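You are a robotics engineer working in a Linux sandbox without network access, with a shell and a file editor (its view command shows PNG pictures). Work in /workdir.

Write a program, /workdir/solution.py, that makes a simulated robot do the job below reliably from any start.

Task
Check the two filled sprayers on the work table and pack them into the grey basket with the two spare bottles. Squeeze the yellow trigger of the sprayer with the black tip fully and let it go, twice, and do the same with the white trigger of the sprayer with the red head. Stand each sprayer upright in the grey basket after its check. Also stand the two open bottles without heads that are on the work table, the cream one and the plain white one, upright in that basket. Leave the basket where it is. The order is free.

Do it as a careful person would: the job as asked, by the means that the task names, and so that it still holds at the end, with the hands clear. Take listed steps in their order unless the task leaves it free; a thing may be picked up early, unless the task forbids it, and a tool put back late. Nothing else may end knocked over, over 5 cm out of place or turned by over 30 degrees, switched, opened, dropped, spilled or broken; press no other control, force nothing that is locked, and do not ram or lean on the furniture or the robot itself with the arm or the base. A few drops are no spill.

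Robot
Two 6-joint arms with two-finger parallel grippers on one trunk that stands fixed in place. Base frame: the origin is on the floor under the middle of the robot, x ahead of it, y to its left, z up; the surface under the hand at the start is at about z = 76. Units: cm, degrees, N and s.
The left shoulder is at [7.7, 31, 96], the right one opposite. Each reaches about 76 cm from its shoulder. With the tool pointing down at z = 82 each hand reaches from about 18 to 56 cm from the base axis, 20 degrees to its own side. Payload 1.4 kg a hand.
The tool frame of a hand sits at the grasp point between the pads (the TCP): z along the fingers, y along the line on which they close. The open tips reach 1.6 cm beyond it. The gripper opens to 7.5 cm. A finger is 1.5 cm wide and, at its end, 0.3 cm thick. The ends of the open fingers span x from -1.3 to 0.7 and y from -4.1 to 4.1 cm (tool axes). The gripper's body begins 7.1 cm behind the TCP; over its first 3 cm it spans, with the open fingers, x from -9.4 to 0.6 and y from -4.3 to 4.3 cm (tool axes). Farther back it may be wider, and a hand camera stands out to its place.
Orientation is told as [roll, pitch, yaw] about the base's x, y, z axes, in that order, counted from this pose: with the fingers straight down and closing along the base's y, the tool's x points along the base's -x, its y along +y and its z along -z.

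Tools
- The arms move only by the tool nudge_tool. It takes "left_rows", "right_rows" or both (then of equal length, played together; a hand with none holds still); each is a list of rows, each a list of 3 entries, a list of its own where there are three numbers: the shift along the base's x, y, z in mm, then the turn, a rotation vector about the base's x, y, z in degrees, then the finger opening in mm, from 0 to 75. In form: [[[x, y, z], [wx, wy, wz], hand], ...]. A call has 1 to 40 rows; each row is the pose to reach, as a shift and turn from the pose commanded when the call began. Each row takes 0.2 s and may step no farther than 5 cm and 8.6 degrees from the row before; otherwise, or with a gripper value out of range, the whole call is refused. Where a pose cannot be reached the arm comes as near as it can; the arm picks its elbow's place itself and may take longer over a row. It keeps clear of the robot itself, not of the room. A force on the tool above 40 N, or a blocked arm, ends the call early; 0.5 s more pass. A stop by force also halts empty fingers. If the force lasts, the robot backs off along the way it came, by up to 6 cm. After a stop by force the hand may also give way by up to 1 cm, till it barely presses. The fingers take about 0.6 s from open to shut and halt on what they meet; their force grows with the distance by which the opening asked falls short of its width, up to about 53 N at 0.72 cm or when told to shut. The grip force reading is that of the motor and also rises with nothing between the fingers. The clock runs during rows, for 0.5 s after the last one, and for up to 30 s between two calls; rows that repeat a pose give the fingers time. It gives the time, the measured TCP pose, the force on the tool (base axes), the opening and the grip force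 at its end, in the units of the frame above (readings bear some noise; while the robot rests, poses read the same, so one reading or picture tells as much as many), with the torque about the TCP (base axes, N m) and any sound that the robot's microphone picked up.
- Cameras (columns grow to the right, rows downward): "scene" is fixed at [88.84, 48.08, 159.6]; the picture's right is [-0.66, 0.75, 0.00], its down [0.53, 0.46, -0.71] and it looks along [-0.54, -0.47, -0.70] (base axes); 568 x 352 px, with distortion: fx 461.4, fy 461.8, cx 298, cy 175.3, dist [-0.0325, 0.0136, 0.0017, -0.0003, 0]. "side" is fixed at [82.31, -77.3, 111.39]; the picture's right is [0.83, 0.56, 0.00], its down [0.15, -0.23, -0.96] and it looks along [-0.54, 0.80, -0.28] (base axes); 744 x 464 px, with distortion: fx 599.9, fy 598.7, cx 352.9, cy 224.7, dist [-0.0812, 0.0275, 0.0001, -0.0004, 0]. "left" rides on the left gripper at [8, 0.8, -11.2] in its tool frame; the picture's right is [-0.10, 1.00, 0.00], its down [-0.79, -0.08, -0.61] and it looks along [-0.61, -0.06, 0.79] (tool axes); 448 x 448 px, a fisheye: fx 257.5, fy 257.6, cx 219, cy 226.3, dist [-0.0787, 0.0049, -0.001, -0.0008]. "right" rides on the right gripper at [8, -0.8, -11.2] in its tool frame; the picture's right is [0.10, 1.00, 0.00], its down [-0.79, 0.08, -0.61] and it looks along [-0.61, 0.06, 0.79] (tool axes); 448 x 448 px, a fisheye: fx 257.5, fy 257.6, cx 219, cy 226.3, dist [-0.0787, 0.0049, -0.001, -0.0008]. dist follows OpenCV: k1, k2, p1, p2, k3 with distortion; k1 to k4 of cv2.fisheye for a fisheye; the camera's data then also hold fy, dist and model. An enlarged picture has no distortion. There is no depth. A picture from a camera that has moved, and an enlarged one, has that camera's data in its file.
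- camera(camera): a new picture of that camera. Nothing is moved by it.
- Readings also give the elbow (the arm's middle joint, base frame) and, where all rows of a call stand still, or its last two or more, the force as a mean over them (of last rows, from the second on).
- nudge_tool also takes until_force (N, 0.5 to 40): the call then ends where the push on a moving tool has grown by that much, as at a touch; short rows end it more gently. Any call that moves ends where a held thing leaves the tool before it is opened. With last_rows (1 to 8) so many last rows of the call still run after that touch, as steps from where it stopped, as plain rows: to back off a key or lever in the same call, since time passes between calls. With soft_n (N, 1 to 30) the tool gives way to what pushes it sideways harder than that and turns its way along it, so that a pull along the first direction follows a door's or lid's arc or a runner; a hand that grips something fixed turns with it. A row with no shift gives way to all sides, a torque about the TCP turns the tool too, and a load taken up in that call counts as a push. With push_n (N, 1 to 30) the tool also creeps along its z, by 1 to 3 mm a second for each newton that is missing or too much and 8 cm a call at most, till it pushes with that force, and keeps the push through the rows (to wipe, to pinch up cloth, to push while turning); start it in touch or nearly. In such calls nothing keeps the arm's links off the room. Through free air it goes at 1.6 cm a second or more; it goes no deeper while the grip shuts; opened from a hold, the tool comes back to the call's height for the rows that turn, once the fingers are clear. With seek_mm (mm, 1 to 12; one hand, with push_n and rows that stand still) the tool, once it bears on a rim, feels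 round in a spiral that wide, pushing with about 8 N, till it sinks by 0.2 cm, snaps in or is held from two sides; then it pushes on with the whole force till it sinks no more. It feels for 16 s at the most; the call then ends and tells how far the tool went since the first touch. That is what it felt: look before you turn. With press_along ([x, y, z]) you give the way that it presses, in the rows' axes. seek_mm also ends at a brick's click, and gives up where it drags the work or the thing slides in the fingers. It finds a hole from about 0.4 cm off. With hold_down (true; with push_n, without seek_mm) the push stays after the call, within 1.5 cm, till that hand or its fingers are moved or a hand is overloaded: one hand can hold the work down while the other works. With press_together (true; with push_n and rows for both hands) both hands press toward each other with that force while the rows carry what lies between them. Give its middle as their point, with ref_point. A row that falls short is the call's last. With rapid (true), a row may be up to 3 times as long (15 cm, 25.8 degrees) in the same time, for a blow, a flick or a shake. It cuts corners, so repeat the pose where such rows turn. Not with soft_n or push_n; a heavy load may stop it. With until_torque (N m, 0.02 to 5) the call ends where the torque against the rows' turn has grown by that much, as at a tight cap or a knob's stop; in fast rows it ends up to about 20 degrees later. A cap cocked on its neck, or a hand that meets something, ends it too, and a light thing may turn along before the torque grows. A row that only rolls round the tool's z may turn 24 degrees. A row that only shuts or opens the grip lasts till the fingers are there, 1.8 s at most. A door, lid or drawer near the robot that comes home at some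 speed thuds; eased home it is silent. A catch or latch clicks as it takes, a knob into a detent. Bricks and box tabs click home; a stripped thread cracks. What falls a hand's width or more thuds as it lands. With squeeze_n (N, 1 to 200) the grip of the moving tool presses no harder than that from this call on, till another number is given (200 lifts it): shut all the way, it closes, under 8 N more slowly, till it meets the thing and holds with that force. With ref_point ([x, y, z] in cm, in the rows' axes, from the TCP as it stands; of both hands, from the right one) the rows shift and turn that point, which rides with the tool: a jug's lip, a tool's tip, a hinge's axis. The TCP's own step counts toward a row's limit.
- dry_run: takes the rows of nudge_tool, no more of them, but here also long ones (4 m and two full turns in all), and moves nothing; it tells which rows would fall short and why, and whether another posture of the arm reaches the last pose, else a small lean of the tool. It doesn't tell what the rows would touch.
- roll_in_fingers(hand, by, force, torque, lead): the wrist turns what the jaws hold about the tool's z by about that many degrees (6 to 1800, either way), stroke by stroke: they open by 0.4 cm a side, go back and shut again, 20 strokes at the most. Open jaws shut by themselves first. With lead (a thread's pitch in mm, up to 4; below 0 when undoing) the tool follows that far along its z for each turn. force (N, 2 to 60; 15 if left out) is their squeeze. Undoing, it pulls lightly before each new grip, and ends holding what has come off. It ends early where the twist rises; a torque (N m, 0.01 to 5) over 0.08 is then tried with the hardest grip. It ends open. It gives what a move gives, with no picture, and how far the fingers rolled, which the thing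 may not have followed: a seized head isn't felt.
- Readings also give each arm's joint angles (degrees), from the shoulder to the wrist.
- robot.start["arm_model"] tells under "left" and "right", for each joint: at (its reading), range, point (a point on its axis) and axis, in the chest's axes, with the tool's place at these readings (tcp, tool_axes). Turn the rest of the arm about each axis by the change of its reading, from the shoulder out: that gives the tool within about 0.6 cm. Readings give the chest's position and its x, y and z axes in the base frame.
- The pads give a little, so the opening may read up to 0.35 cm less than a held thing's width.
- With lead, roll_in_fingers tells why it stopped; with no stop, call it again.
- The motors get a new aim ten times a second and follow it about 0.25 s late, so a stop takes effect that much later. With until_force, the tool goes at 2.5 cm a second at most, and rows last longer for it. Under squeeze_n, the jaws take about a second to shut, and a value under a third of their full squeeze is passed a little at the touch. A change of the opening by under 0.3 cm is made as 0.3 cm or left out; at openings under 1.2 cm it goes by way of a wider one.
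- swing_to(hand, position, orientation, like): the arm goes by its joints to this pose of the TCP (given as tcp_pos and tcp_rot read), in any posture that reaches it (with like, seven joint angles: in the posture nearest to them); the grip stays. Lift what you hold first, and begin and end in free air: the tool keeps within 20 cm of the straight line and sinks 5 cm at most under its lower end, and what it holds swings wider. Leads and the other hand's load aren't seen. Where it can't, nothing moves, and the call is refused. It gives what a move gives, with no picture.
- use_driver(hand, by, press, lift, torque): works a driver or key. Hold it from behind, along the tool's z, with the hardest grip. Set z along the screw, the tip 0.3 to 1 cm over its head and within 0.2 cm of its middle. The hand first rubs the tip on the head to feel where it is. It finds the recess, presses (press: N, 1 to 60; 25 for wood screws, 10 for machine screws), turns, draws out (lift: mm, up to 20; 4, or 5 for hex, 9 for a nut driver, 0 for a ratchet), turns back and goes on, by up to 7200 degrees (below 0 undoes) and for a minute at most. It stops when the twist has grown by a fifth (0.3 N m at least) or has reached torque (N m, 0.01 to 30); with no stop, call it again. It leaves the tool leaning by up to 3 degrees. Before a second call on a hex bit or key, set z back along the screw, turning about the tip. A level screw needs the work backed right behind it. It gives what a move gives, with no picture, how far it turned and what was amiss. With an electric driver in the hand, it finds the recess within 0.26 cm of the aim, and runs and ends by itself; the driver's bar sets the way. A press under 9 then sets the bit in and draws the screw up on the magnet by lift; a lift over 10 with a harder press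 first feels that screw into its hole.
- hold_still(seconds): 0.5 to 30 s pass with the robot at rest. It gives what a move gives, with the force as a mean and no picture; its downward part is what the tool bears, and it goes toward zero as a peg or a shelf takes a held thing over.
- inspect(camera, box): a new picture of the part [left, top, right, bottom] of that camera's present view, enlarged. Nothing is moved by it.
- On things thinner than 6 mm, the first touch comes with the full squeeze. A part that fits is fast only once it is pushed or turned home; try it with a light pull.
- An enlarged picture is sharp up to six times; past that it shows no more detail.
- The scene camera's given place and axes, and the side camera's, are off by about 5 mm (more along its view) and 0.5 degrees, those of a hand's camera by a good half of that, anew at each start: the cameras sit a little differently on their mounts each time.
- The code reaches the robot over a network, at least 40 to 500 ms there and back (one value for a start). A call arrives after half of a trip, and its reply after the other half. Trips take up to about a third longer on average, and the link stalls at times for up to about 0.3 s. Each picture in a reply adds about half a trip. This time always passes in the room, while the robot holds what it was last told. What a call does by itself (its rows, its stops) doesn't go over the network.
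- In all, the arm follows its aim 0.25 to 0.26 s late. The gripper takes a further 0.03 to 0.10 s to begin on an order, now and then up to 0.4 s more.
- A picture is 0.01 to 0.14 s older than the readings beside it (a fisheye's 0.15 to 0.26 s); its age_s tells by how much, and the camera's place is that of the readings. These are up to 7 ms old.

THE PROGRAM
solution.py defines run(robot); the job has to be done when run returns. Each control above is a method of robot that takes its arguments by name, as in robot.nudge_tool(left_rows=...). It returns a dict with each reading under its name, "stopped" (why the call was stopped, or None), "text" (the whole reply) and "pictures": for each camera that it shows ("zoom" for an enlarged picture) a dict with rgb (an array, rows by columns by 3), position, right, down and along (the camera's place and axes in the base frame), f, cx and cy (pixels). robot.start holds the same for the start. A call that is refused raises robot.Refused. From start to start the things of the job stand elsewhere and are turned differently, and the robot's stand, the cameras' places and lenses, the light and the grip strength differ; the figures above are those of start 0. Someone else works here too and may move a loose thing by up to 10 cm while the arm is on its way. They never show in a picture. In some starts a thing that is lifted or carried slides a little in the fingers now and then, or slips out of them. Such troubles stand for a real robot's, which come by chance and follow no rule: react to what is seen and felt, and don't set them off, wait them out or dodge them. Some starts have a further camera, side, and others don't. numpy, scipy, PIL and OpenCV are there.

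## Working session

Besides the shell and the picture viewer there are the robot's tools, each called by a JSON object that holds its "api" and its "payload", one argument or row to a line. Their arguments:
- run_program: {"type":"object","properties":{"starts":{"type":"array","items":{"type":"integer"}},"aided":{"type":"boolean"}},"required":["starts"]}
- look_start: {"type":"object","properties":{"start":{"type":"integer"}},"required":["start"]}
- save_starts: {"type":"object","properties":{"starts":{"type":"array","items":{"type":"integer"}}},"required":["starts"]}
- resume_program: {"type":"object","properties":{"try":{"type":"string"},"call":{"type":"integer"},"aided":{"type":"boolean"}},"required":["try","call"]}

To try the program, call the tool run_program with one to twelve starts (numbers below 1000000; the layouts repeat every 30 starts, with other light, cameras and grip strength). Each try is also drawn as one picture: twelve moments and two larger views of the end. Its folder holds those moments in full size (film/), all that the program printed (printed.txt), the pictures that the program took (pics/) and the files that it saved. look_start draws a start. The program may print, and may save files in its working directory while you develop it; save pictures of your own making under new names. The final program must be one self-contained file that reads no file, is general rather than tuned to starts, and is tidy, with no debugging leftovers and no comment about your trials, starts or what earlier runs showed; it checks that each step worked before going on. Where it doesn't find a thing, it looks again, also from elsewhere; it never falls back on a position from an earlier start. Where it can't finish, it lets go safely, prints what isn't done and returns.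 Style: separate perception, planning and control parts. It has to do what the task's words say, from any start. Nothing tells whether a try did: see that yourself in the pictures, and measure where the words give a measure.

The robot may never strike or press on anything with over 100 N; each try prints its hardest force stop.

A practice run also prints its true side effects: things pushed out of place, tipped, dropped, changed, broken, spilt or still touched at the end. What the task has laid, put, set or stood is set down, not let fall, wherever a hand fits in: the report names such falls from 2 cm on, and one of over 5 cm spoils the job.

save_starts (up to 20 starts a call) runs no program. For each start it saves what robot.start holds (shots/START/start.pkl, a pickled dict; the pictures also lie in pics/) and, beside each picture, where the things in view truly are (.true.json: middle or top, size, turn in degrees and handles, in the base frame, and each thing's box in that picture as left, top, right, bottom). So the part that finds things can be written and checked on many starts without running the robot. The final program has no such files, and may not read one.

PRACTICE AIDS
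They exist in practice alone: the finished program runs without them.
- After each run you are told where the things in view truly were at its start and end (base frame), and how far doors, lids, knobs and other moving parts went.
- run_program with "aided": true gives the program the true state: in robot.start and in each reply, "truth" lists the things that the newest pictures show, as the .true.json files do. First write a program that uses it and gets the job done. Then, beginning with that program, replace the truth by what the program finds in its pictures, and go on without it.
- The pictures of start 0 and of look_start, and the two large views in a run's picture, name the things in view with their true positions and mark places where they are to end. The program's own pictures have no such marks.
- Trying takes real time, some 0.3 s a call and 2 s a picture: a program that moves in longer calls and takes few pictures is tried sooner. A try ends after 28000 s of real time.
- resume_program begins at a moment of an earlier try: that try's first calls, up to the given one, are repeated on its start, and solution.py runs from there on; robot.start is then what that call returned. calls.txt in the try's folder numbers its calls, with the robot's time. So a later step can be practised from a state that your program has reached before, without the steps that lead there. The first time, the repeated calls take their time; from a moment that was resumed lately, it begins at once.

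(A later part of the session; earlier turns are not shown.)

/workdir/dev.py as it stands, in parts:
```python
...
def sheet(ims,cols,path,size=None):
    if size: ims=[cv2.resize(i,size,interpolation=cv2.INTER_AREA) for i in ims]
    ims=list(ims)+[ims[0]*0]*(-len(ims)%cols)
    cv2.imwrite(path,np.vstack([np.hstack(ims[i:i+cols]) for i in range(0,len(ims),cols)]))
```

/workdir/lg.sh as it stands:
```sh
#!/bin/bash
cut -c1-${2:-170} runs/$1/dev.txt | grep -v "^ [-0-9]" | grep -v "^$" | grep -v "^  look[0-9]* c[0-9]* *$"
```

```bash
cd /workdir && grep -h -B6 -A3 "3.0 degrees" runs/014_start5/dev.txt runs/014_start7/dev.txt | grep -v "^ [-0-9]" | grep -v "^$"| cut -c1-110; ./lg.sh 014_start21 130 | sed -n '/PICK sprayer with the red/,/CHECK/p' | tail -16; python3 - <<'E'
import cv2,numpy as np
from dev import sheet
r=lambda f:cv2.imread(f)
ims=[r('runs/014_start0/look007.jpg')[:,:672],r('runs/014_start21/look031.jpg')[:,:672],r('runs/014_start21/look032.jpg')[:,:672],r('runs/014_start21/look036.jpg')[:,:672],r('runs/014_start21/look037.jpg')[:,:672],r('runs/014_start21/look038.jpg')[:,:672]]
sheet(ims,3,'v/a.png',(500,500))
E
```

```text
   lower -0.03 -> -0.09 [-0.5  1.  -1.8]
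   agree l 0.57 step [-0.2  0.  -0.   0.1  0.5  0.1]
  look007 c35 n bottle[-0.0, 0.1, -0.1] tilt 0/0
   load 3.37 [ 0.26  0.07 13.23] 143 z 76.27 q [0.66 1.  ]
   !! ["left hand out of reach, approached as far as the arm can: row 1 (row 1: the arm can't take that pose f
   agree l 0.63 step [ 0.1 -0.   0.2 -0.1 -0.4  0.2]
--
   lower 0.07 -> 0.03 [-0.8 -0.3 -1.8]
   agree r 0.59 step [-0.1  0.  -0.1 -0.5  0.   0.1]
  look007 c34 n bottle[0.2, -0.2, 0.1] tilt 1/0
   load 3.74 [-0.24 -0.   12.4 ] 145 z 76.47 q [0.55 1.  ]
   !! ["right hand out of reach, approached as far as the arm can: row 1 (row 1: the arm can't take that pose 
   agree r 0.62 step [ 0.4 -0.1  0.   0.1 -0.3 -0. ]
   agree l 0.00 step [ 0.3 -0.1  0.1  0.1  0.   0. ]
  look027 c134 red head[0.3, -0.2, 0.2] tilt 1/1
   load 1.85 [ 0.92  0.06 18.61] 115 z 78.07 q [0.63 0.62]
   agree l 0.51 step [0.1 0.  0.  0.1 0.3 0.1]
  look028 c139 red head[0.1, -0.2, -0.1] tilt 3/3
   load 1.83 [ 0.88  0.02 18.59] 115 z 87.35 q [0.61 0.61]
PLACE [ 3.  -4.7  0.3]
   settle 0.75r 0.32 0.41 0.28 sag [ 0.8 -0.1  3.9]
   settle 0.70 0.10 sag [ 1.1 -0.3  3.4]
   lower 0.92 -> 0.05 [ 1.  -0.2  2.9]
   lower 0.05 -> 0.01 [ 0.7 -0.2  2.1]
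   agree l 0.57 step [-0.  -0.2 -0.1  0.2 -0.7  0.6]
  look029 c149 red head[0.2, -0.1, -0.0] tilt 2/1
   load 1.83 [ 0.84  0.03 18.58] 115 z 76.39 q [0.57 0.62]
   agree l 0.65 step [ 0.4  0.2 -0.1  0.3 -0.7 -0.4]
CHECK sprayer with the black tip left 2.0
```

View /workdir/v/a.png

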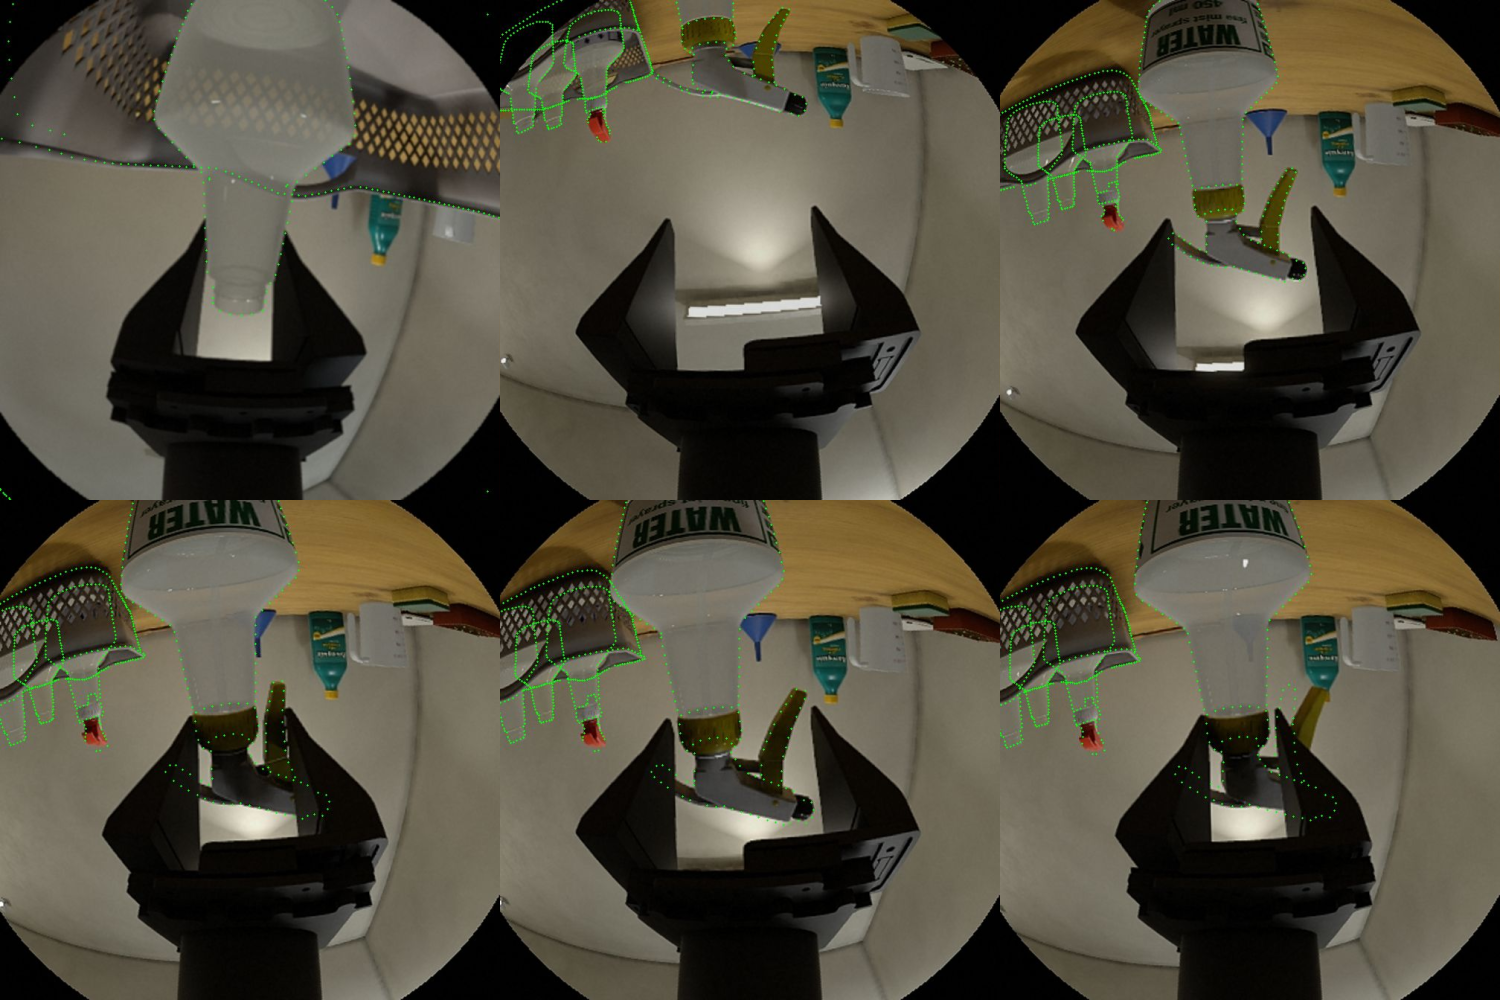

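```bash
cd /workdir && wc -l src/*.py && cat build.sh
```

```text
  117 src/p0_head.py
  237 src/p1_shapes.py
  147 src/p1b_arm.py
  411 src/p2_perception.py
  177 src/p2b_scene.py
  343 src/p3_planning.py
  342 src/p4_control.py
 1774 total
#!/bin/bash
# build.sh [dev [extra.py]] : concatenates the parts into solution.py
cd /workdir
P="src/p0_head.py src/p1_shapes.py src/p1b_arm.py src/p2_perception.py src/p2b_scene.py src/p3_planning.py src/p4_control.py"
if [ "$1" = dev ]; then cat $P devhooks.py $2 > solution.py; else cat $P | grep -v '# DEV$' > solution.py; fi
python3 -m py_compile solution.py && wc -l solution.py
```

```bash
cd /workdir && cat src/p4_control.py
```

```text
# ---------------------------------------------------------------------------
# Control
# ---------------------------------------------------------------------------

SQUEEZES = 2
ROUNDS = 6    # how often the work is taken up anew
STEPS = 12    # the most steps in a round
SQUEEZED_WIDTH = (4.5, 4.9)   # across the collar and a trigger that is fully in


class Setback(Exception):
    """A step did not work out; the message tells how."""


class Slip(Setback):
    """What the fingers held gave way."""


class Driver:
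    """Moves the arms and takes pictures, and keeps the scene up to date with both."""

    def __init__(self, robot, scene):
        self.robot, self.scene = robot, scene
        self.opening = {name: FULL_WIDTH for name in HANDS}

    def play(self, arm, tools, openings=None, **options):
        """Send true tool poses as rows, counted from where the tool has got to."""
        if openings is None:
            openings = [self.opening[arm.name]] * len(tools)
        self.opening[arm.name] = openings[-1]
        for first in range(0, len(tools), 40):
            now = arm.reading.T
            rows = [[(10 * (aim - now)[:3, 3]).tolist(), np.degrees(turn_between(now, aim)).tolist(),
                     float(10 * opening)]
                    for aim, opening in zip(arm.readings_for(np.array(tools[first:first + 40])),
                                            openings[first:])]
            try:
                reply = self.robot.nudge_tool(**{arm.name + "_rows": rows}, **options)
            except self.robot.Refused as refusal:
                raise Setback(f"a move of the {arm.name} arm was refused: {refusal}") from refusal
            self.scene.note(reply)
            DEV["calls"] += 1; arm.sag = getattr(arm, "sag", 0) + (now[:3, 3] + np.array(rows[-1][0]) / 10 - arm.reading.T[:3, 3])  # DEV
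            self.last = reply  # DEV
            odd = [k + ": " + str(v) for k, v in reply.items() if "reach" in k or "sound" in k or "heard" in k]  # DEV
            if odd: print("   !!", odd)  # DEV
            if reply["stopped"]:
                kind = Slip if "left the tool" in reply["stopped"] else Setback
                raise kind(f"the {arm.name} arm {reply['stopped']}")

    def follow(self, arm, path, step):
        """Go along straight lines through the poses of path, gently from each to the next."""
        tools, last = [], arm.tool()
        for goal in path:
            count = int(np.ceil(np.pi / 2 * separation(last, goal) / step)) + 1
            shares = 0.5 - 0.5 * np.cos(np.pi * np.arange(1, count + 1) / count)
            tools += list(between(last[None], goal[None], shares)[0])
            last = goal
        self.play(arm, tools + [last])
        if separation(arm.tool(), last) > 3.0:
            raise Setback(f"the {arm.name} arm did not get where it was sent")

    def settle(self, arm, goal, tolerance):
        """Work the tool onto goal against the friction and sag of the joints."""
        trace = []  # DEV
        for _ in range(7):
            tool = arm.tool()
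            aligned = np.degrees(np.linalg.norm(turn_between(tool, goal))) < 1.5
            trace.append(f"{np.linalg.norm((tool - goal)[:3, 3]):.2f}" + "r" * (not aligned))  # DEV
            if aligned and np.linalg.norm((tool - goal)[:3, 3]) < tolerance:
                break
            self.follow(arm, [pose(tool[:3, :3], goal[:3, 3]) if aligned else goal], 1.0)
        print("   settle", *trace, "sag", np.round(arm.sag, 1))  # DEV

    def travel(self, arm, goal, short=0.0):
        """Go to goal by a clear way, or as far along it as leaves the distance short to go."""
        load = None if arm.load is None else load_balls(arm.load, arm.load.T)
        path = route(Space(self.scene, arm, self.scene.layout()), arm.tool(), goal, load)
        if path is None:
            raise Setback(f"there is no clear way for the {arm.name} arm")
        path = cut_short([arm.tool(), *path], short)
        if path:
            self.follow(arm, path, 1.6 if arm.load else 2.1)

    def rest(self, arm):
        if separation(arm.tool(), rest_pose(arm)) > 3.0:
            self.travel(arm, rest_pose(arm))

    def grip(self, arm, opening, force=200):
        self.play(arm, [arm.tool()] * 4, [opening] * 4, squeeze_n=force)

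    def shoot(self, names):
        shots = {}
        for name in names:
            reply = self.robot.camera(camera=name)
            shots[name] = reply["pictures"][name]
            self.truth = reply.get("truth"); DEV["calls"] += 1  # DEV
        dev_log(self, shots)  # DEV
        return self.scene.develop(shots)

    def look(self, arm, around=False, touched=None):
        """Update the scene from the hand's camera and, if around, from the fixed ones too."""
        fixed = [name for name in self.scene.cameras if name not in HANDS]
        pictures = self.shoot([arm.name] + (fixed if around else []))
        self.scene.update(pictures, touched)
        dev_draw(self, pictures)  # DEV
        return pictures


class Job:
    def __init__(self, robot):
        self.scene = Scene(robot.start)
        self.driver = Driver(robot, self.scene)

    def rise(self):
        """Bring the hands from where they start to their resting poses."""
        for arm in self.scene.arms.values():
            above = pose(tool_axes(16, 0), np.r_[arm.tool()[:2, 3], 104.0])
            self.driver.follow(arm, [above, rest_pose(arm)], 2.1)

    def survey(self):
        pictures = self.driver.shoot(self.scene.cameras)
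        self.scene.survey(pictures)
        dev_draw(self.driver, pictures)  # DEV

    def approach(self, arm, bottle, grip, stops, tolerance):
        """Bring the open hand to grip, a pose in the bottle's frame, looking at each of the stops."""
        driver = self.driver
        driver.rest(self.scene.other(arm))
        expected = bottle.T
        driver.focus = self.scene.things.index(bottle)  # DEV

        def look(around):
            pictures = driver.look(arm, around)
            if not bottle.found or separation(bottle.T, expected) > 2.5:
                raise Setback(f"the {bottle.name} is not where it was")
            return pictures

        for short in (12.0, 0.0):
            driver.travel(arm, backed(bottle.T @ grip, stops[0]), short)
            pictures = look(True)
        for stop in stops[1:] + (0, 0, 0):
            if quality(pictures[:1], bottle)[0] < 0.3:
                raise Setback(f"the hand's camera does not make out the {bottle.name}")
            goal = backed(bottle.T @ grip, stop)
            if np.linalg.norm((arm.tool() - goal)[:3, 3]) < 1.5 * tolerance:
                return
            driver.settle(arm, goal, tolerance)
            pictures = look(False)
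        if np.linalg.norm((arm.tool() - bottle.T @ grip)[:3, 3]) > 3 * tolerance:
            raise Setback(f"the hand does not line up with the {bottle.name}")

    def back_off(self, arm, distance=STANDOFF):
        self.driver.follow(arm, [backed(arm.tool(), distance)], 1.0)

    def stroke(self, arm, sprayer, entry, openings, force):
        """Move the fingers while the hand keeps the one behind the collar where it is."""
        travel = np.clip((6.3 - np.r_[openings[1:], openings[-1]]) / 2, 0, 0.8)
        try:
            self.driver.play(arm, [shifted(entry, -way * sprayer.T[:3, 0]) for way in travel],
                             openings, squeeze_n=force)
        except Slip:
            self.driver.grip(arm, openings[-1], force)

    def squeeze(self, arm, sprayer):
        """One full squeeze of the trigger, and its release."""
        driver, entry = self.driver, arm.tool()
        self.stroke(arm, sprayer, entry, [6.8, 6.4, 6.0, 5.6, 5.2, 4.8, 4.4, 4.0, 3.6, 3.6, 3.6], 35)
        if arm.width > SQUEEZED_WIDTH[1]:
            driver.grip(arm, 3.6)
        sprayer.show_trigger(TRIGGER_TRAVEL)
        angle = trigger_angle(driver.look(arm, touched=sprayer)[0], sprayer)
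        sprayer.show_trigger(0)
        print("   squeezed", arm.width, angle)  # DEV
        full = (SQUEEZED_WIDTH[0] < arm.width < SQUEEZED_WIDTH[1]
                or angle >= TRIGGER_TRAVEL and abs(arm.width - np.mean(SQUEEZED_WIDTH)) < 0.4)
        sprayer.squeezes += full
        self.stroke(arm, sprayer, entry, [4.4, 4.8, 5.2, 5.6, 6.0, 6.4, 6.8, 7.2, 7.5, 7.5], 35)
        angle = trigger_angle(driver.look(arm, touched=sprayer)[0], sprayer)
        print("   released", arm.width, angle)  # DEV
        if not full:
            raise Setback(f"the trigger of the {sprayer.name} did not go all the way in")
        if angle > 4:
            raise Setback(f"the trigger of the {sprayer.name} has not come back")

    def check(self, sprayer):
        """Squeeze the trigger twice, or else turn the sprayer so that a hand can get at it."""
        score, arm, grip = plan_squeeze(self.scene, sprayer)
        if score < 1.0:
            move = plan_turn(self.scene, sprayer, lambda space, at: squeeze_options(space, at).max(1))
            if move is not None and move.score > max(score, 0) + TIGHT:
                return self.turn(move)
        if score < 0:
            raise Setback(f"there is no room to squeeze the {sprayer.name}")
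        print("CHECK", sprayer.name, arm.name, round(score, 1))  # DEV
        self.approach(arm, sprayer, grip, (4.0, 1.8), 0.15)
        while sprayer.squeezes < SQUEEZES:
            self.driver.settle(arm, sprayer.T @ grip, 0.25)
            self.squeeze(arm, sprayer)
        self.driver.settle(arm, sprayer.T @ grip, 0.3)
        self.back_off(arm, 3.5)

    def pick(self, move):
        arm, bottle, driver = move.arm, move.bottle, self.driver
        print("PICK", bottle.name, arm.name, round(move.score, 1), "pitch", round(tilt_of(move.grip)), np.round(move.grip[:3, 3], 1))  # DEV
        bottle.T = move.start
        self.approach(arm, bottle, move.grip, (STANDOFF,), 0.3)
        driver.grip(arm, 0.0, 45 if bottle.has_head else 20)
        print("   gripped", arm.width, driver.last[arm.name + "_finger_force"])  # DEV
        if not 1.0 < arm.width < 4.3:
            raise Setback(f"the fingers did not close on the {bottle.name}")
        self.origin = bottle.T
        arm.take(bottle)
        hover = raised(arm.tool(), HOVER)
        driver.follow(arm, [hover], 0.6)
        driver.settle(arm, hover, 0.7)
        self.look_at_load(arm)

    def look_at_load(self, arm):
        pictures = self.driver.look(arm, True)
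        print("   load", arm.width, np.round(inverse(arm.load.T)[:3, 3], 2), round(tilt_of(arm.load.T)), "z", round(arm.load.position()[2], 2), "q", np.round(quality(pictures[:1], arm.load), 2))  # DEV
        if arm.width < 0.8:
            raise Slip(f"the {arm.load.name} is no longer in the hand")

    def set_down(self, arm, target):
        """Lower the load onto target, let go of it and see that it stands."""
        driver, bottle = self.driver, arm.load

        def tool_for(height):
            return raised(target, height) @ inverse(bottle.T)

        driver.follow(arm, [tool_for(1.0)], 1.2)
        driver.settle(arm, tool_for(1.0), 0.3)
        for _ in range(6):
            height = bottle.position()[2] - target[2, 3]
            driver.follow(arm, [tool_for(min(height, 0.4) - 0.8)], 0.5)
            print("   lower", round(height, 2), "->", round(bottle.position()[2] - target[2, 3], 2), np.round(arm.sag, 1))  # DEV
            if height < 0.5 and bottle.position()[2] - target[2, 3] > height - 0.2:
                break
        self.look_at_load(arm)
        if bottle.position()[2] > target[2, 3] + 1.2:
            raise Setback(f"the {bottle.name} does not come down")
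        driver.play(arm, [arm.tool()] * 6, np.linspace(arm.width + 0.3, FULL_WIDTH, 6))
        arm.leave(target[2, 3])
        self.back_off(arm)
        pictures = driver.look(arm, True, bottle)
        if not bottle.found or quality(pictures, bottle)[0] < 0.25:
            raise Setback(f"the {bottle.name} does not stand where it was set down")

    def turn(self, move):
        """Stand a sprayer down again close by, facing another way."""
        self.pick(move)
        arm = move.arm
        self.driver.travel(arm, raised(move.target, HOVER) @ inverse(arm.load.T))
        self.look_at_load(arm)
        self.set_down(arm, move.target)

    def pack(self, move):
        arm, scene = move.arm, self.scene
        self.pick(move)
        target = move.target
        for _ in range(4):
            target = plan_place(scene, arm, target)
            if target is None:
                raise Setback(f"the {move.bottle.name} cannot be brought into the basket")
            above = raised(target, OVER_RIM) @ inverse(arm.load.T)
            if separation(arm.tool(), above) < 2.5:
                break
            self.driver.travel(arm, above)
            self.look_at_load(arm)
        print("PLACE", np.round(transform(inverse(scene.basket.T), target[:3, 3]), 1))  # DEV
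        self.driver.settle(arm, above, 0.3)
        self.set_down(arm, target)

    def step(self):
        """Do the next thing that is due. False if there is none."""
        scene = self.scene
        waiting = [bottle for bottle in scene.bottles if bottle.found and bottle not in scene.packed()]
        if not waiting or not scene.basket.found:
            return False
        plan = plan_packing(scene, waiting)
        if not plan:
            raise Setback("nothing more can be reached")
        move = plan[0]
        if move.bottle.has_head and move.bottle.squeezes < SQUEEZES:
            self.check(move.bottle)
        elif move.start is None:
            self.turn(plan_turn(scene, move.bottle, lambda space, at: grip_margins(
                space, move.bottle, at[None], move.grip[None], HOVER)[0]))
        else:
            self.pack(move)
        return True

    def put_back(self, arm):
        """Stand the load where it was taken from."""
        self.driver.travel(arm, raised(self.origin, HOVER) @ inverse(arm.load.T))
        self.look_at_load(arm)
        self.set_down(arm, self.origin)

    def clear_hands(self):
        """Put down what is held, let go of everything and bring both hands to rest."""
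        for arm in self.scene.arms.values():
            if arm.load is not None:
                self.driver.play(arm, [arm.tool()] * 3)
                if arm.width < 0.8:
                    arm.lose()
                else:
                    self.put_back(arm)
            if arm.width < FULL_WIDTH - 0.3:
                self.driver.grip(arm, FULL_WIDTH)
            if Space(self.scene, arm, self.scene.layout()).margins(arm.tool()[None])[0] < 0.5:
                self.back_off(arm)
            self.driver.rest(arm)

    def undone(self):
        scene = self.scene
        return ([f"the {thing.name} was not found" for thing in scene.things if not thing.found]
                + [f"the {sprayer.name} is not checked" for sprayer in scene.sprayers
                   if sprayer.squeezes < SQUEEZES]
                + [f"the {bottle.name} is not in the basket" for bottle in scene.bottles
                   if bottle not in scene.packed()])

    def work(self):
        self.rise()
        for _ in range(ROUNDS):
            try:
                self.clear_hands()
                self.survey()
                if not self.undone():
                    return
                for _ in range(STEPS):
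                    if not self.step():
                        break
            except Setback as setback:
                print(f"Setback: {setback}.")


def run(robot):
    job = Job(robot)
    job.work()
    print("Not done: " + "; ".join(job.undone()) + "." if job.undone() else "The job is done.")
```

```bash
cd /workdir && cat src/p3_planning.py
```

```text
# ---------------------------------------------------------------------------
# Planning: grips, places in the basket, and paths that keep clear
# ---------------------------------------------------------------------------

ROOMY = 2.0        # clearance beyond which more is no better
TIGHT = 0.3        # the least clearance that is accepted
STANDOFF = 5.0     # how far the hand keeps back along its fingers before and after a grip
HOVER = 2.2        # how high a bottle is lifted to move it over the table
OVER_RIM = 11.3    # how high a bottle is lifted to go into the basket
SLOTS = np.array([[-8.9, -4.7], [-3.0, 4.7], [3.0, -4.7], [8.9, 4.7]])
SWINGS = np.arange(-90, 91, 15)

BODY_BALLS = np.array([[2.8 * np.cos(a), 2.8 * np.sin(a), 1.3, 1.4] for a in np.arange(8) * np.pi / 4]
                      + [[0, 0, 5.6, 4.7]])
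NECK_BALLS = np.array([[0, 0, 11.0, 2.1], [0, 0, 14.2, 1.8]])
HEAD_BALLS = np.array([[-2.4, 0, 18.0, 1.6], [0.6, 0, 18.2, 2.0], [4.0, 0, 19.7, 1.7],
                       [4.2, 0, 14.8, 1.7]])

Transfer = collections.namedtuple("Transfer", "score arm bottle grip start target")


def backed(tools, distance=STANDOFF):
    return tools @ pose(position=(0, 0, -distance))


def upper_balls(bottle):
    return np.vstack([NECK_BALLS, HEAD_BALLS]) if bottle.has_head else NECK_BALLS


def load_balls(bottle, T):
    """The balls of a bottle that has the pose T in the tool's frame."""
    return carried(T[None], np.vstack([BODY_BALLS, upper_balls(bottle)]))[0]


def gaps(balls, others):
    """The least gap between each set of balls and the other balls."""
    apart = np.linalg.norm(balls[:, :, None, :3] - others[..., None, :, :3], axis=-1)
    return (apart - balls[:, :, None, 3] - others[..., None, :, 3]).min((1, 2))


class Space:
    """The room that one arm has among things at given poses."""

    def __init__(self, scene, arm, layout, without=None):
        self.arm = arm
        self.layout = {thing: T for thing, T in layout.items() if thing is not without}
        other = scene.other(arm)
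        self.other_arm = other.gripper_balls(rest_pose(other)[None], FULL_WIDTH)[0, 10::3] + [0, 0, 0, 3]

    def margins(self, tools, load=None):
        """The room at each tool pose; load gives, for each, the balls of what is carried."""
        room, links = self.arm.postures(tools, 0.5 if load is None else 1.5)
        result = np.minimum(room, 5.0)
        some = room > -0.5
        if not some.any():
            return result
        hand = self.arm.gripper_balls(tools[some], FULL_WIDTH if load is None else 3.5)
        x, y, z, r = np.moveaxis(hand, -1, 0)
        floor = TABLE_Z + np.clip(np.abs(y) - 46, 0, 8)
        limits = [(z - r - floor).min(1), gaps(hand[:, -1:], links[some, :4])]
        if load is not None:
            hand = np.concatenate([hand, load[some]], 1)
        x, y, z, r = np.moveaxis(hand, -1, 0)
        mount = np.hypot(np.hypot(x - self.arm.base[0], np.abs(y) - abs(self.arm.base[1])),
                         np.maximum(z - 98, 0)) - 7.0
        limits.append((np.minimum(mount, np.maximum(x - 11, z - 92)) - r).min(1))
        balls = np.concatenate([hand, links[some, 5:]], 1)
        limits.append(gaps(balls[:, 10::2], self.other_arm) - 2.0)
        clear = np.full(balls.shape[:2], np.inf)
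        for thing, T in self.layout.items():
            near = ((np.linalg.norm(balls[..., :2] - T[:2, 3], axis=-1) < thing.radius + 10)
                    & (balls[..., 2] < TABLE_Z + 31))
            clear[near] = np.minimum(clear[near], thing.distance(balls[near][:, :3], T) - balls[near][:, 3])
        result[some] = np.min(limits + [clear.min(1), result[some]], axis=0)
        return result


def rest_pose(arm):
    """Out of the other arm's way, with the hand's camera looking over the table."""
    return pose(tool_axes(32, -8 * arm.side), (27.0, 29.0 * arm.side, 111.0))


def route(space, start, goal, load=None, rng=np.random.default_rng(0)):
    """Tool poses whose straight joins lead from start to goal and keep clear, or None.

    load gives the balls of what is carried, in tool axes.
    """
    def margins(tools):
        return space.margins(tools, None if load is None else carried(tools, load))

    ends = margins(np.array([start, goal])) - 0.3

    def crowding(A, B, steps):
        """How much each straight way falls short of the room wanted; infinite if it is barred."""
        tools = between(A, B, np.linspace(0, 1, steps)).reshape(-1, 4, 4)
        possible = np.minimum(ends[0] + 0.12 * separation(tools, start),
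                              ends[1] + 0.12 * separation(tools, goal))
        room = margins(tools)
        lack = np.maximum(np.minimum(possible, 3.0) - room, 0)
        return np.where(room < np.minimum(possible, 0.5), np.inf, lack ** 2).reshape(-1, steps).mean(1)

    def cheapest(poses, first, second, steps):
        A, B = poses[first], poses[second]
        costs = np.full((len(poses), len(poses)), np.inf)
        costs[first, second] = 2.0 + (separation(A, B) + 0.1) * (1 + 4 * crowding(A, B, steps))
        previous = dijkstra(costs, directed=False, indices=0, return_predecessors=True)[1]
        chain = [len(poses) - 1]
        while chain[-1] > 0:
            chain.append(previous[chain[-1]])
        return poses[chain[::-1]] if chain[-1] == 0 else None

    if crowding(start[None], goal[None], 50)[0] < 0.01:
        return [goal]
    for count in (250, 700):
        vias = detours(start, goal, load is None, rng, 4 * count)
        poses = np.concatenate([[start], vias[margins(vias) > 0.8][:count], [goal]])
        linked = np.argsort(np.argsort(separation(poses[:, None], poses), axis=1), axis=1) <= 9
        linked[0] = linked[-1] = True
        path = cheapest(poses, *np.nonzero(np.triu(linked | linked.T, 1)), 8)
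        if path is not None:
            path = cheapest(path, *np.triu_indices(len(path), 1), 50)
        if path is not None:
            return path[1:]
    return None


def cut_short(path, distance):
    """The poses of path after its first, without the given distance at its end."""
    path = list(path)
    while len(path) > 1:
        length = separation(path[-2], path[-1])
        if length > distance:
            return path[1:-1] + [between(path[-1][None], path[-2][None], np.array([distance / length]))[0, 0]]
        distance -= length
        path.pop()
    return []


def detours(start, goal, may_lean, rng, count):
    """Random poses around the way from start to goal; a carried bottle stays upright in them."""
    places, vias = (between(start[None], goal[None], np.clip(rng.uniform(-0.3, 1.3, count), 0, 1))[0]
                    for _ in range(2))
    size = rng.uniform(0.1, 1, (count, 1))
    vias[:, :3, 3] = places[:, :3, 3] + rng.uniform([-16, -16, -8], [16, 16, 20], (count, 3)) * size
    if not may_lean:
        vias[:, 2, 3] = np.maximum(vias[:, 2, 3], min(start[2, 3], goal[2, 3]))
    turns = turn(rng.uniform(-1.2, 1.2, (count, 1)) * size * UP)
    if may_lean:
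        turns = turns @ turn(rng.uniform(-0.6, 0.6, (count, 1)) * size * vias[:, :3, 1])
    vias[:, :3, :3] = turns @ vias[:, :3, :3]
    return vias


def grips_for(bottle):
    """Tool poses in the bottle's frame, and what speaks against each.

    An open bottle is taken by its neck, a sprayer by the flat sides of its head.
    """
    if bottle.has_head:
        ways = [(pitch, heading, (along, 0, 18.4), against) for pitch in range(5, 76, 5)
                for heading, along, against in ((0, 0.8, 0.0), (180, 1.5, 0.15))]
    else:
        ways = [(pitch, 0, (0, 0, height), against) for pitch in range(15, 66, 10)
                for height, against in ((12.8, 0.0), (14.2, 0.3))]
    return (np.array([pose(tool_axes(pitch, heading), at) for pitch, heading, at, _ in ways]),
            np.array([against + 0.004 * abs(pitch - 40) for pitch, _, _, against in ways]))


def stances(arm, spot, grips):
    """Poses of a bottle at spot that swing each grip to either side of straight out."""
    headings = np.radians(arm.bearing(spot) + SWINGS) - np.arctan2(-grips[:, 0, 1], grips[:, 1, 1])[:, None]
    poses = np.tile(pose(position=spot), headings.shape + (1, 1))
    poses[..., :3, :3] = turn(headings.reshape(-1, 1) * UP).reshape(headings.shape + (3, 3))
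    return poses


def strain(arm, tools):
    """What speaks against tool poses: a wrist turned aside and an arm stretched out."""
    out = (tools[..., :3, 3] - arm.base) * [1, 1, 0]
    ahead = np.cross(tools[..., :3, 1], UP)
    aside = np.arccos(np.clip((unit(out) * unit(ahead)).sum(-1), -1, 1))
    return 0.25 * aside + 0.01 * np.maximum(np.linalg.norm(out, axis=-1) - 40, 0)


def grip_margins(space, bottle, poses, grips, lift):
    """The room for taking up or setting down a bottle at each of poses (grips by stances)."""
    tools = (poses @ grips[:, None]).reshape(-1, 4, 4)
    load = carried(poses.reshape(-1, 4, 4), upper_balls(bottle))
    result = np.full(len(tools), ROOMY)
    for height in (lift, None, 0.0, lift / 2):
        some = result > 0
        if some.any():
            result[some] = np.minimum(result[some], (
                space.margins(backed(tools[some])) if height is None else
                space.margins(raised(tools[some], height), load[some] + [0, 0, height, 0]) if height else
                np.minimum(space.margins(tools[some]), space.margins(tools[some], load[some]))))
    return (result - strain(space.arm, tools) * (result > 0) * result / ROOMY).reshape(poses.shape[:2])


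def best_stances(space, bottle, spot, grips, lift):
    """For each grip, the score and the pose of the best way to stand the bottle at spot."""
    poses = stances(space.arm, spot, grips)
    scores = grip_margins(space, bottle, poses, grips, lift)
    return scores.max(1), poses[np.arange(len(grips)), scores.argmax(1)]


def pick_options(space, bottle, T, grips):
    """For each grip, the score and the bottle's pose; an open bottle is alike all round."""
    if not bottle.has_head:
        return best_stances(space, bottle, T[:3, 3], grips, HOVER)
    poses = np.tile(T, (len(grips), 1, 1))
    return grip_margins(space, bottle, poses[:, None], grips, HOVER)[:, 0], poses


def squeeze_grips():
    """Tool poses in a sprayer's frame with one fingertip on the trigger and one behind the collar."""
    grips = []
    for pitch, heading in itertools.product((72, 68, 64), (90, -90)):
        R = tool_axes(pitch, heading)
        grips.append(pose(R, [1.5, 0.15 * np.sign(heading), 15.1] - R @ [-0.4, 0, 1.6]))
    return np.array(grips)


def squeeze_options(space, poses):
    """The score of each squeeze grip at each pose of the sprayer."""
    tools = (poses[:, None] @ squeeze_grips()).reshape(-1, 4, 4)
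    margins = np.minimum(space.margins(tools), space.margins(backed(tools, 3.0)) + 0.5)
    scores = np.minimum(margins, ROOMY) - 1.5 * strain(space.arm, tools)
    return scores.reshape(len(poses), -1) - np.repeat([0.0, 0.2, 0.5], 2)


def plan_squeeze(scene, sprayer):
    """The score, arm and grip of the best way to squeeze a sprayer where it stands."""
    options = []
    for arm in scene.arms.values():
        scores = squeeze_options(Space(scene, arm, scene.layout(), sprayer), sprayer.T[None])[0]
        options.append((scores.max(), arm, squeeze_grips()[scores.argmax()]))
    return max(options, key=lambda option: option[0])


def plan_turn(scene, sprayer, wanted):
    """A transfer that stands a sprayer nearby, turned so that wanted(space, poses) scores well."""
    grips, against = grips_for(sprayer)
    best = None
    for arm in scene.arms.values():
        space = Space(scene, arm, scene.layout(), sprayer)
        picks = pick_options(space, sprayer, sprayer.T, grips)[0]
        if picks.max() < TIGHT:
            continue
        targets = np.array([shifted(sprayer.T, (ahead, 0, 0)) @ pose(turn(UP * angle))
                            for ahead in (0, 3, 6) for angle in np.radians(range(-105, 106, 15))])
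        body = carried(targets, BODY_BALLS[-1:])[:, 0]
        free = np.min([thing.distance(body[:, :3], T) - body[:, 3] for thing, T in space.layout.items()], 0)
        uses = np.minimum(wanted(space, targets), np.where(body[:, 0] > body[0, 0], free - 1, ROOMY))
        places = grip_margins(space, sprayer, np.tile(targets, (len(grips), 1, 1, 1)), grips, HOVER)
        scores = (np.minimum(np.minimum(places, picks[:, None]), uses) - against[:, None]
                  - 0.01 * separation(targets, sprayer.T))
        g, t = np.unravel_index(scores.argmax(), scores.shape)
        if best is None or scores[g, t] > best.score:
            best = Transfer(scores[g, t], arm, sprayer, grips[g], sprayer.T, targets[t])
    return best


def arrangements(scene):
    """Sets of spots in the basket for the bottles still to come, around those that are in it."""
    basket = scene.basket
    taken = [transform(inverse(basket.T), bottle.position())[:2] for bottle in scene.packed()]
    ways = []
    for mirror in (1, -1):
        spots = SLOTS * [1, mirror]
        for place in taken:
            spots = np.delete(spots, np.linalg.norm(spots - place, axis=1).argmin(), axis=0)
        for _ in range(40):
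            apart = spots[:, None] - np.vstack([spots] + taken)
            distances = np.linalg.norm(apart, axis=-1)
            spots = spots + 0.3 * (unit(apart) * np.maximum(10.6 - distances, 0)[..., None]).sum(1)
            spots += 0.6 * (np.clip(spots, SLOTS[0], SLOTS[-1]) - spots)
        ways.append((distances[distances > 0].min(),
                     transform(basket.T, np.c_[spots, np.full(len(spots), BASKET_FLOOR[2])])))
    widest = max(gap for gap, _ in ways)
    return [spots for gap, spots in ways if gap > widest - 0.3]


def packing_options(scene, layout, bottle, spots):
    """The best transfer of a bottle to each of spots. A sprayer may have to be turned first."""
    grips, against = grips_for(bottle)
    best = [None] * len(spots)
    for arm in scene.arms.values():
        if np.linalg.norm((layout[bottle][:3, 3] - arm.base)[:2]) > 72:
            continue
        space = Space(scene, arm, layout, bottle)
        picks, starts = pick_options(space, bottle, layout[bottle], grips)
        if picks.max() < 0:
            continue
        turned = (picks < 0.7) & bottle.has_head & (grips[:, 0, 2] > 0)
        picks = np.where(turned, 0.7, picks)
        usable = np.flatnonzero(picks > 0)
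        for k, spot in enumerate(spots):
            places, targets = best_stances(space, bottle, spot, grips[usable], OVER_RIM)
            scores = np.minimum(picks[usable], places) - against[usable]
            g = usable[scores.argmax()]
            if best[k] is None or scores.max() > best[k].score:
                best[k] = Transfer(scores.max(), arm, bottle, grips[g],
                                   None if turned[g] else starts[g], targets[scores.argmax()])
    return best


def plan_packing(scene, bottles, breadth=4):
    """Transfers for all of bottles, in the order that leaves the most room at the worst step."""
    def rank(plan):
        scores = [transfer.score for transfer in plan[0]]
        left = [np.linalg.norm(spot[:2] - [6, 0]) for spot in plan[2]]
        return min(scores) + 0.1 * np.mean(scores) - 0.02 * max(left, default=0)

    finished = []
    for spots in arrangements(scene):
        plans = [([], scene.layout(), list(spots))]
        for _ in bottles:
            longer = []
            for done, layout, free in plans:
                for bottle in bottles:
                    if any(transfer.bottle is bottle for transfer in done):
                        continue
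                    for k, transfer in enumerate(packing_options(scene, layout, bottle, free)):
                        if transfer is not None:
                            longer.append((done + [transfer], {**layout, bottle: transfer.target},
                                           free[:k] + free[k + 1:]))
            plans = sorted(longer, key=rank, reverse=True)[:breadth] or plans
        finished += [plan for plan in plans if plan[0]]
    return max(finished, key=rank)[0] if finished else []


def plan_place(scene, arm, planned):
    """The pose in the basket for the arm's load as it now hangs, near the planned one if it can be."""
    space = Space(scene, arm, scene.layout())
    options = []
    for spot in np.vstack(arrangements(scene)):
        scores, targets = best_stances(space, arm.load, spot, inverse(arm.load.T)[None], OVER_RIM)
        if scores[0] > 0:
            options.append((scores[0] - np.linalg.norm(spot - planned[:3, 3]), targets[0]))
    return max(options, key=lambda option: option[0])[1] if options else None
```

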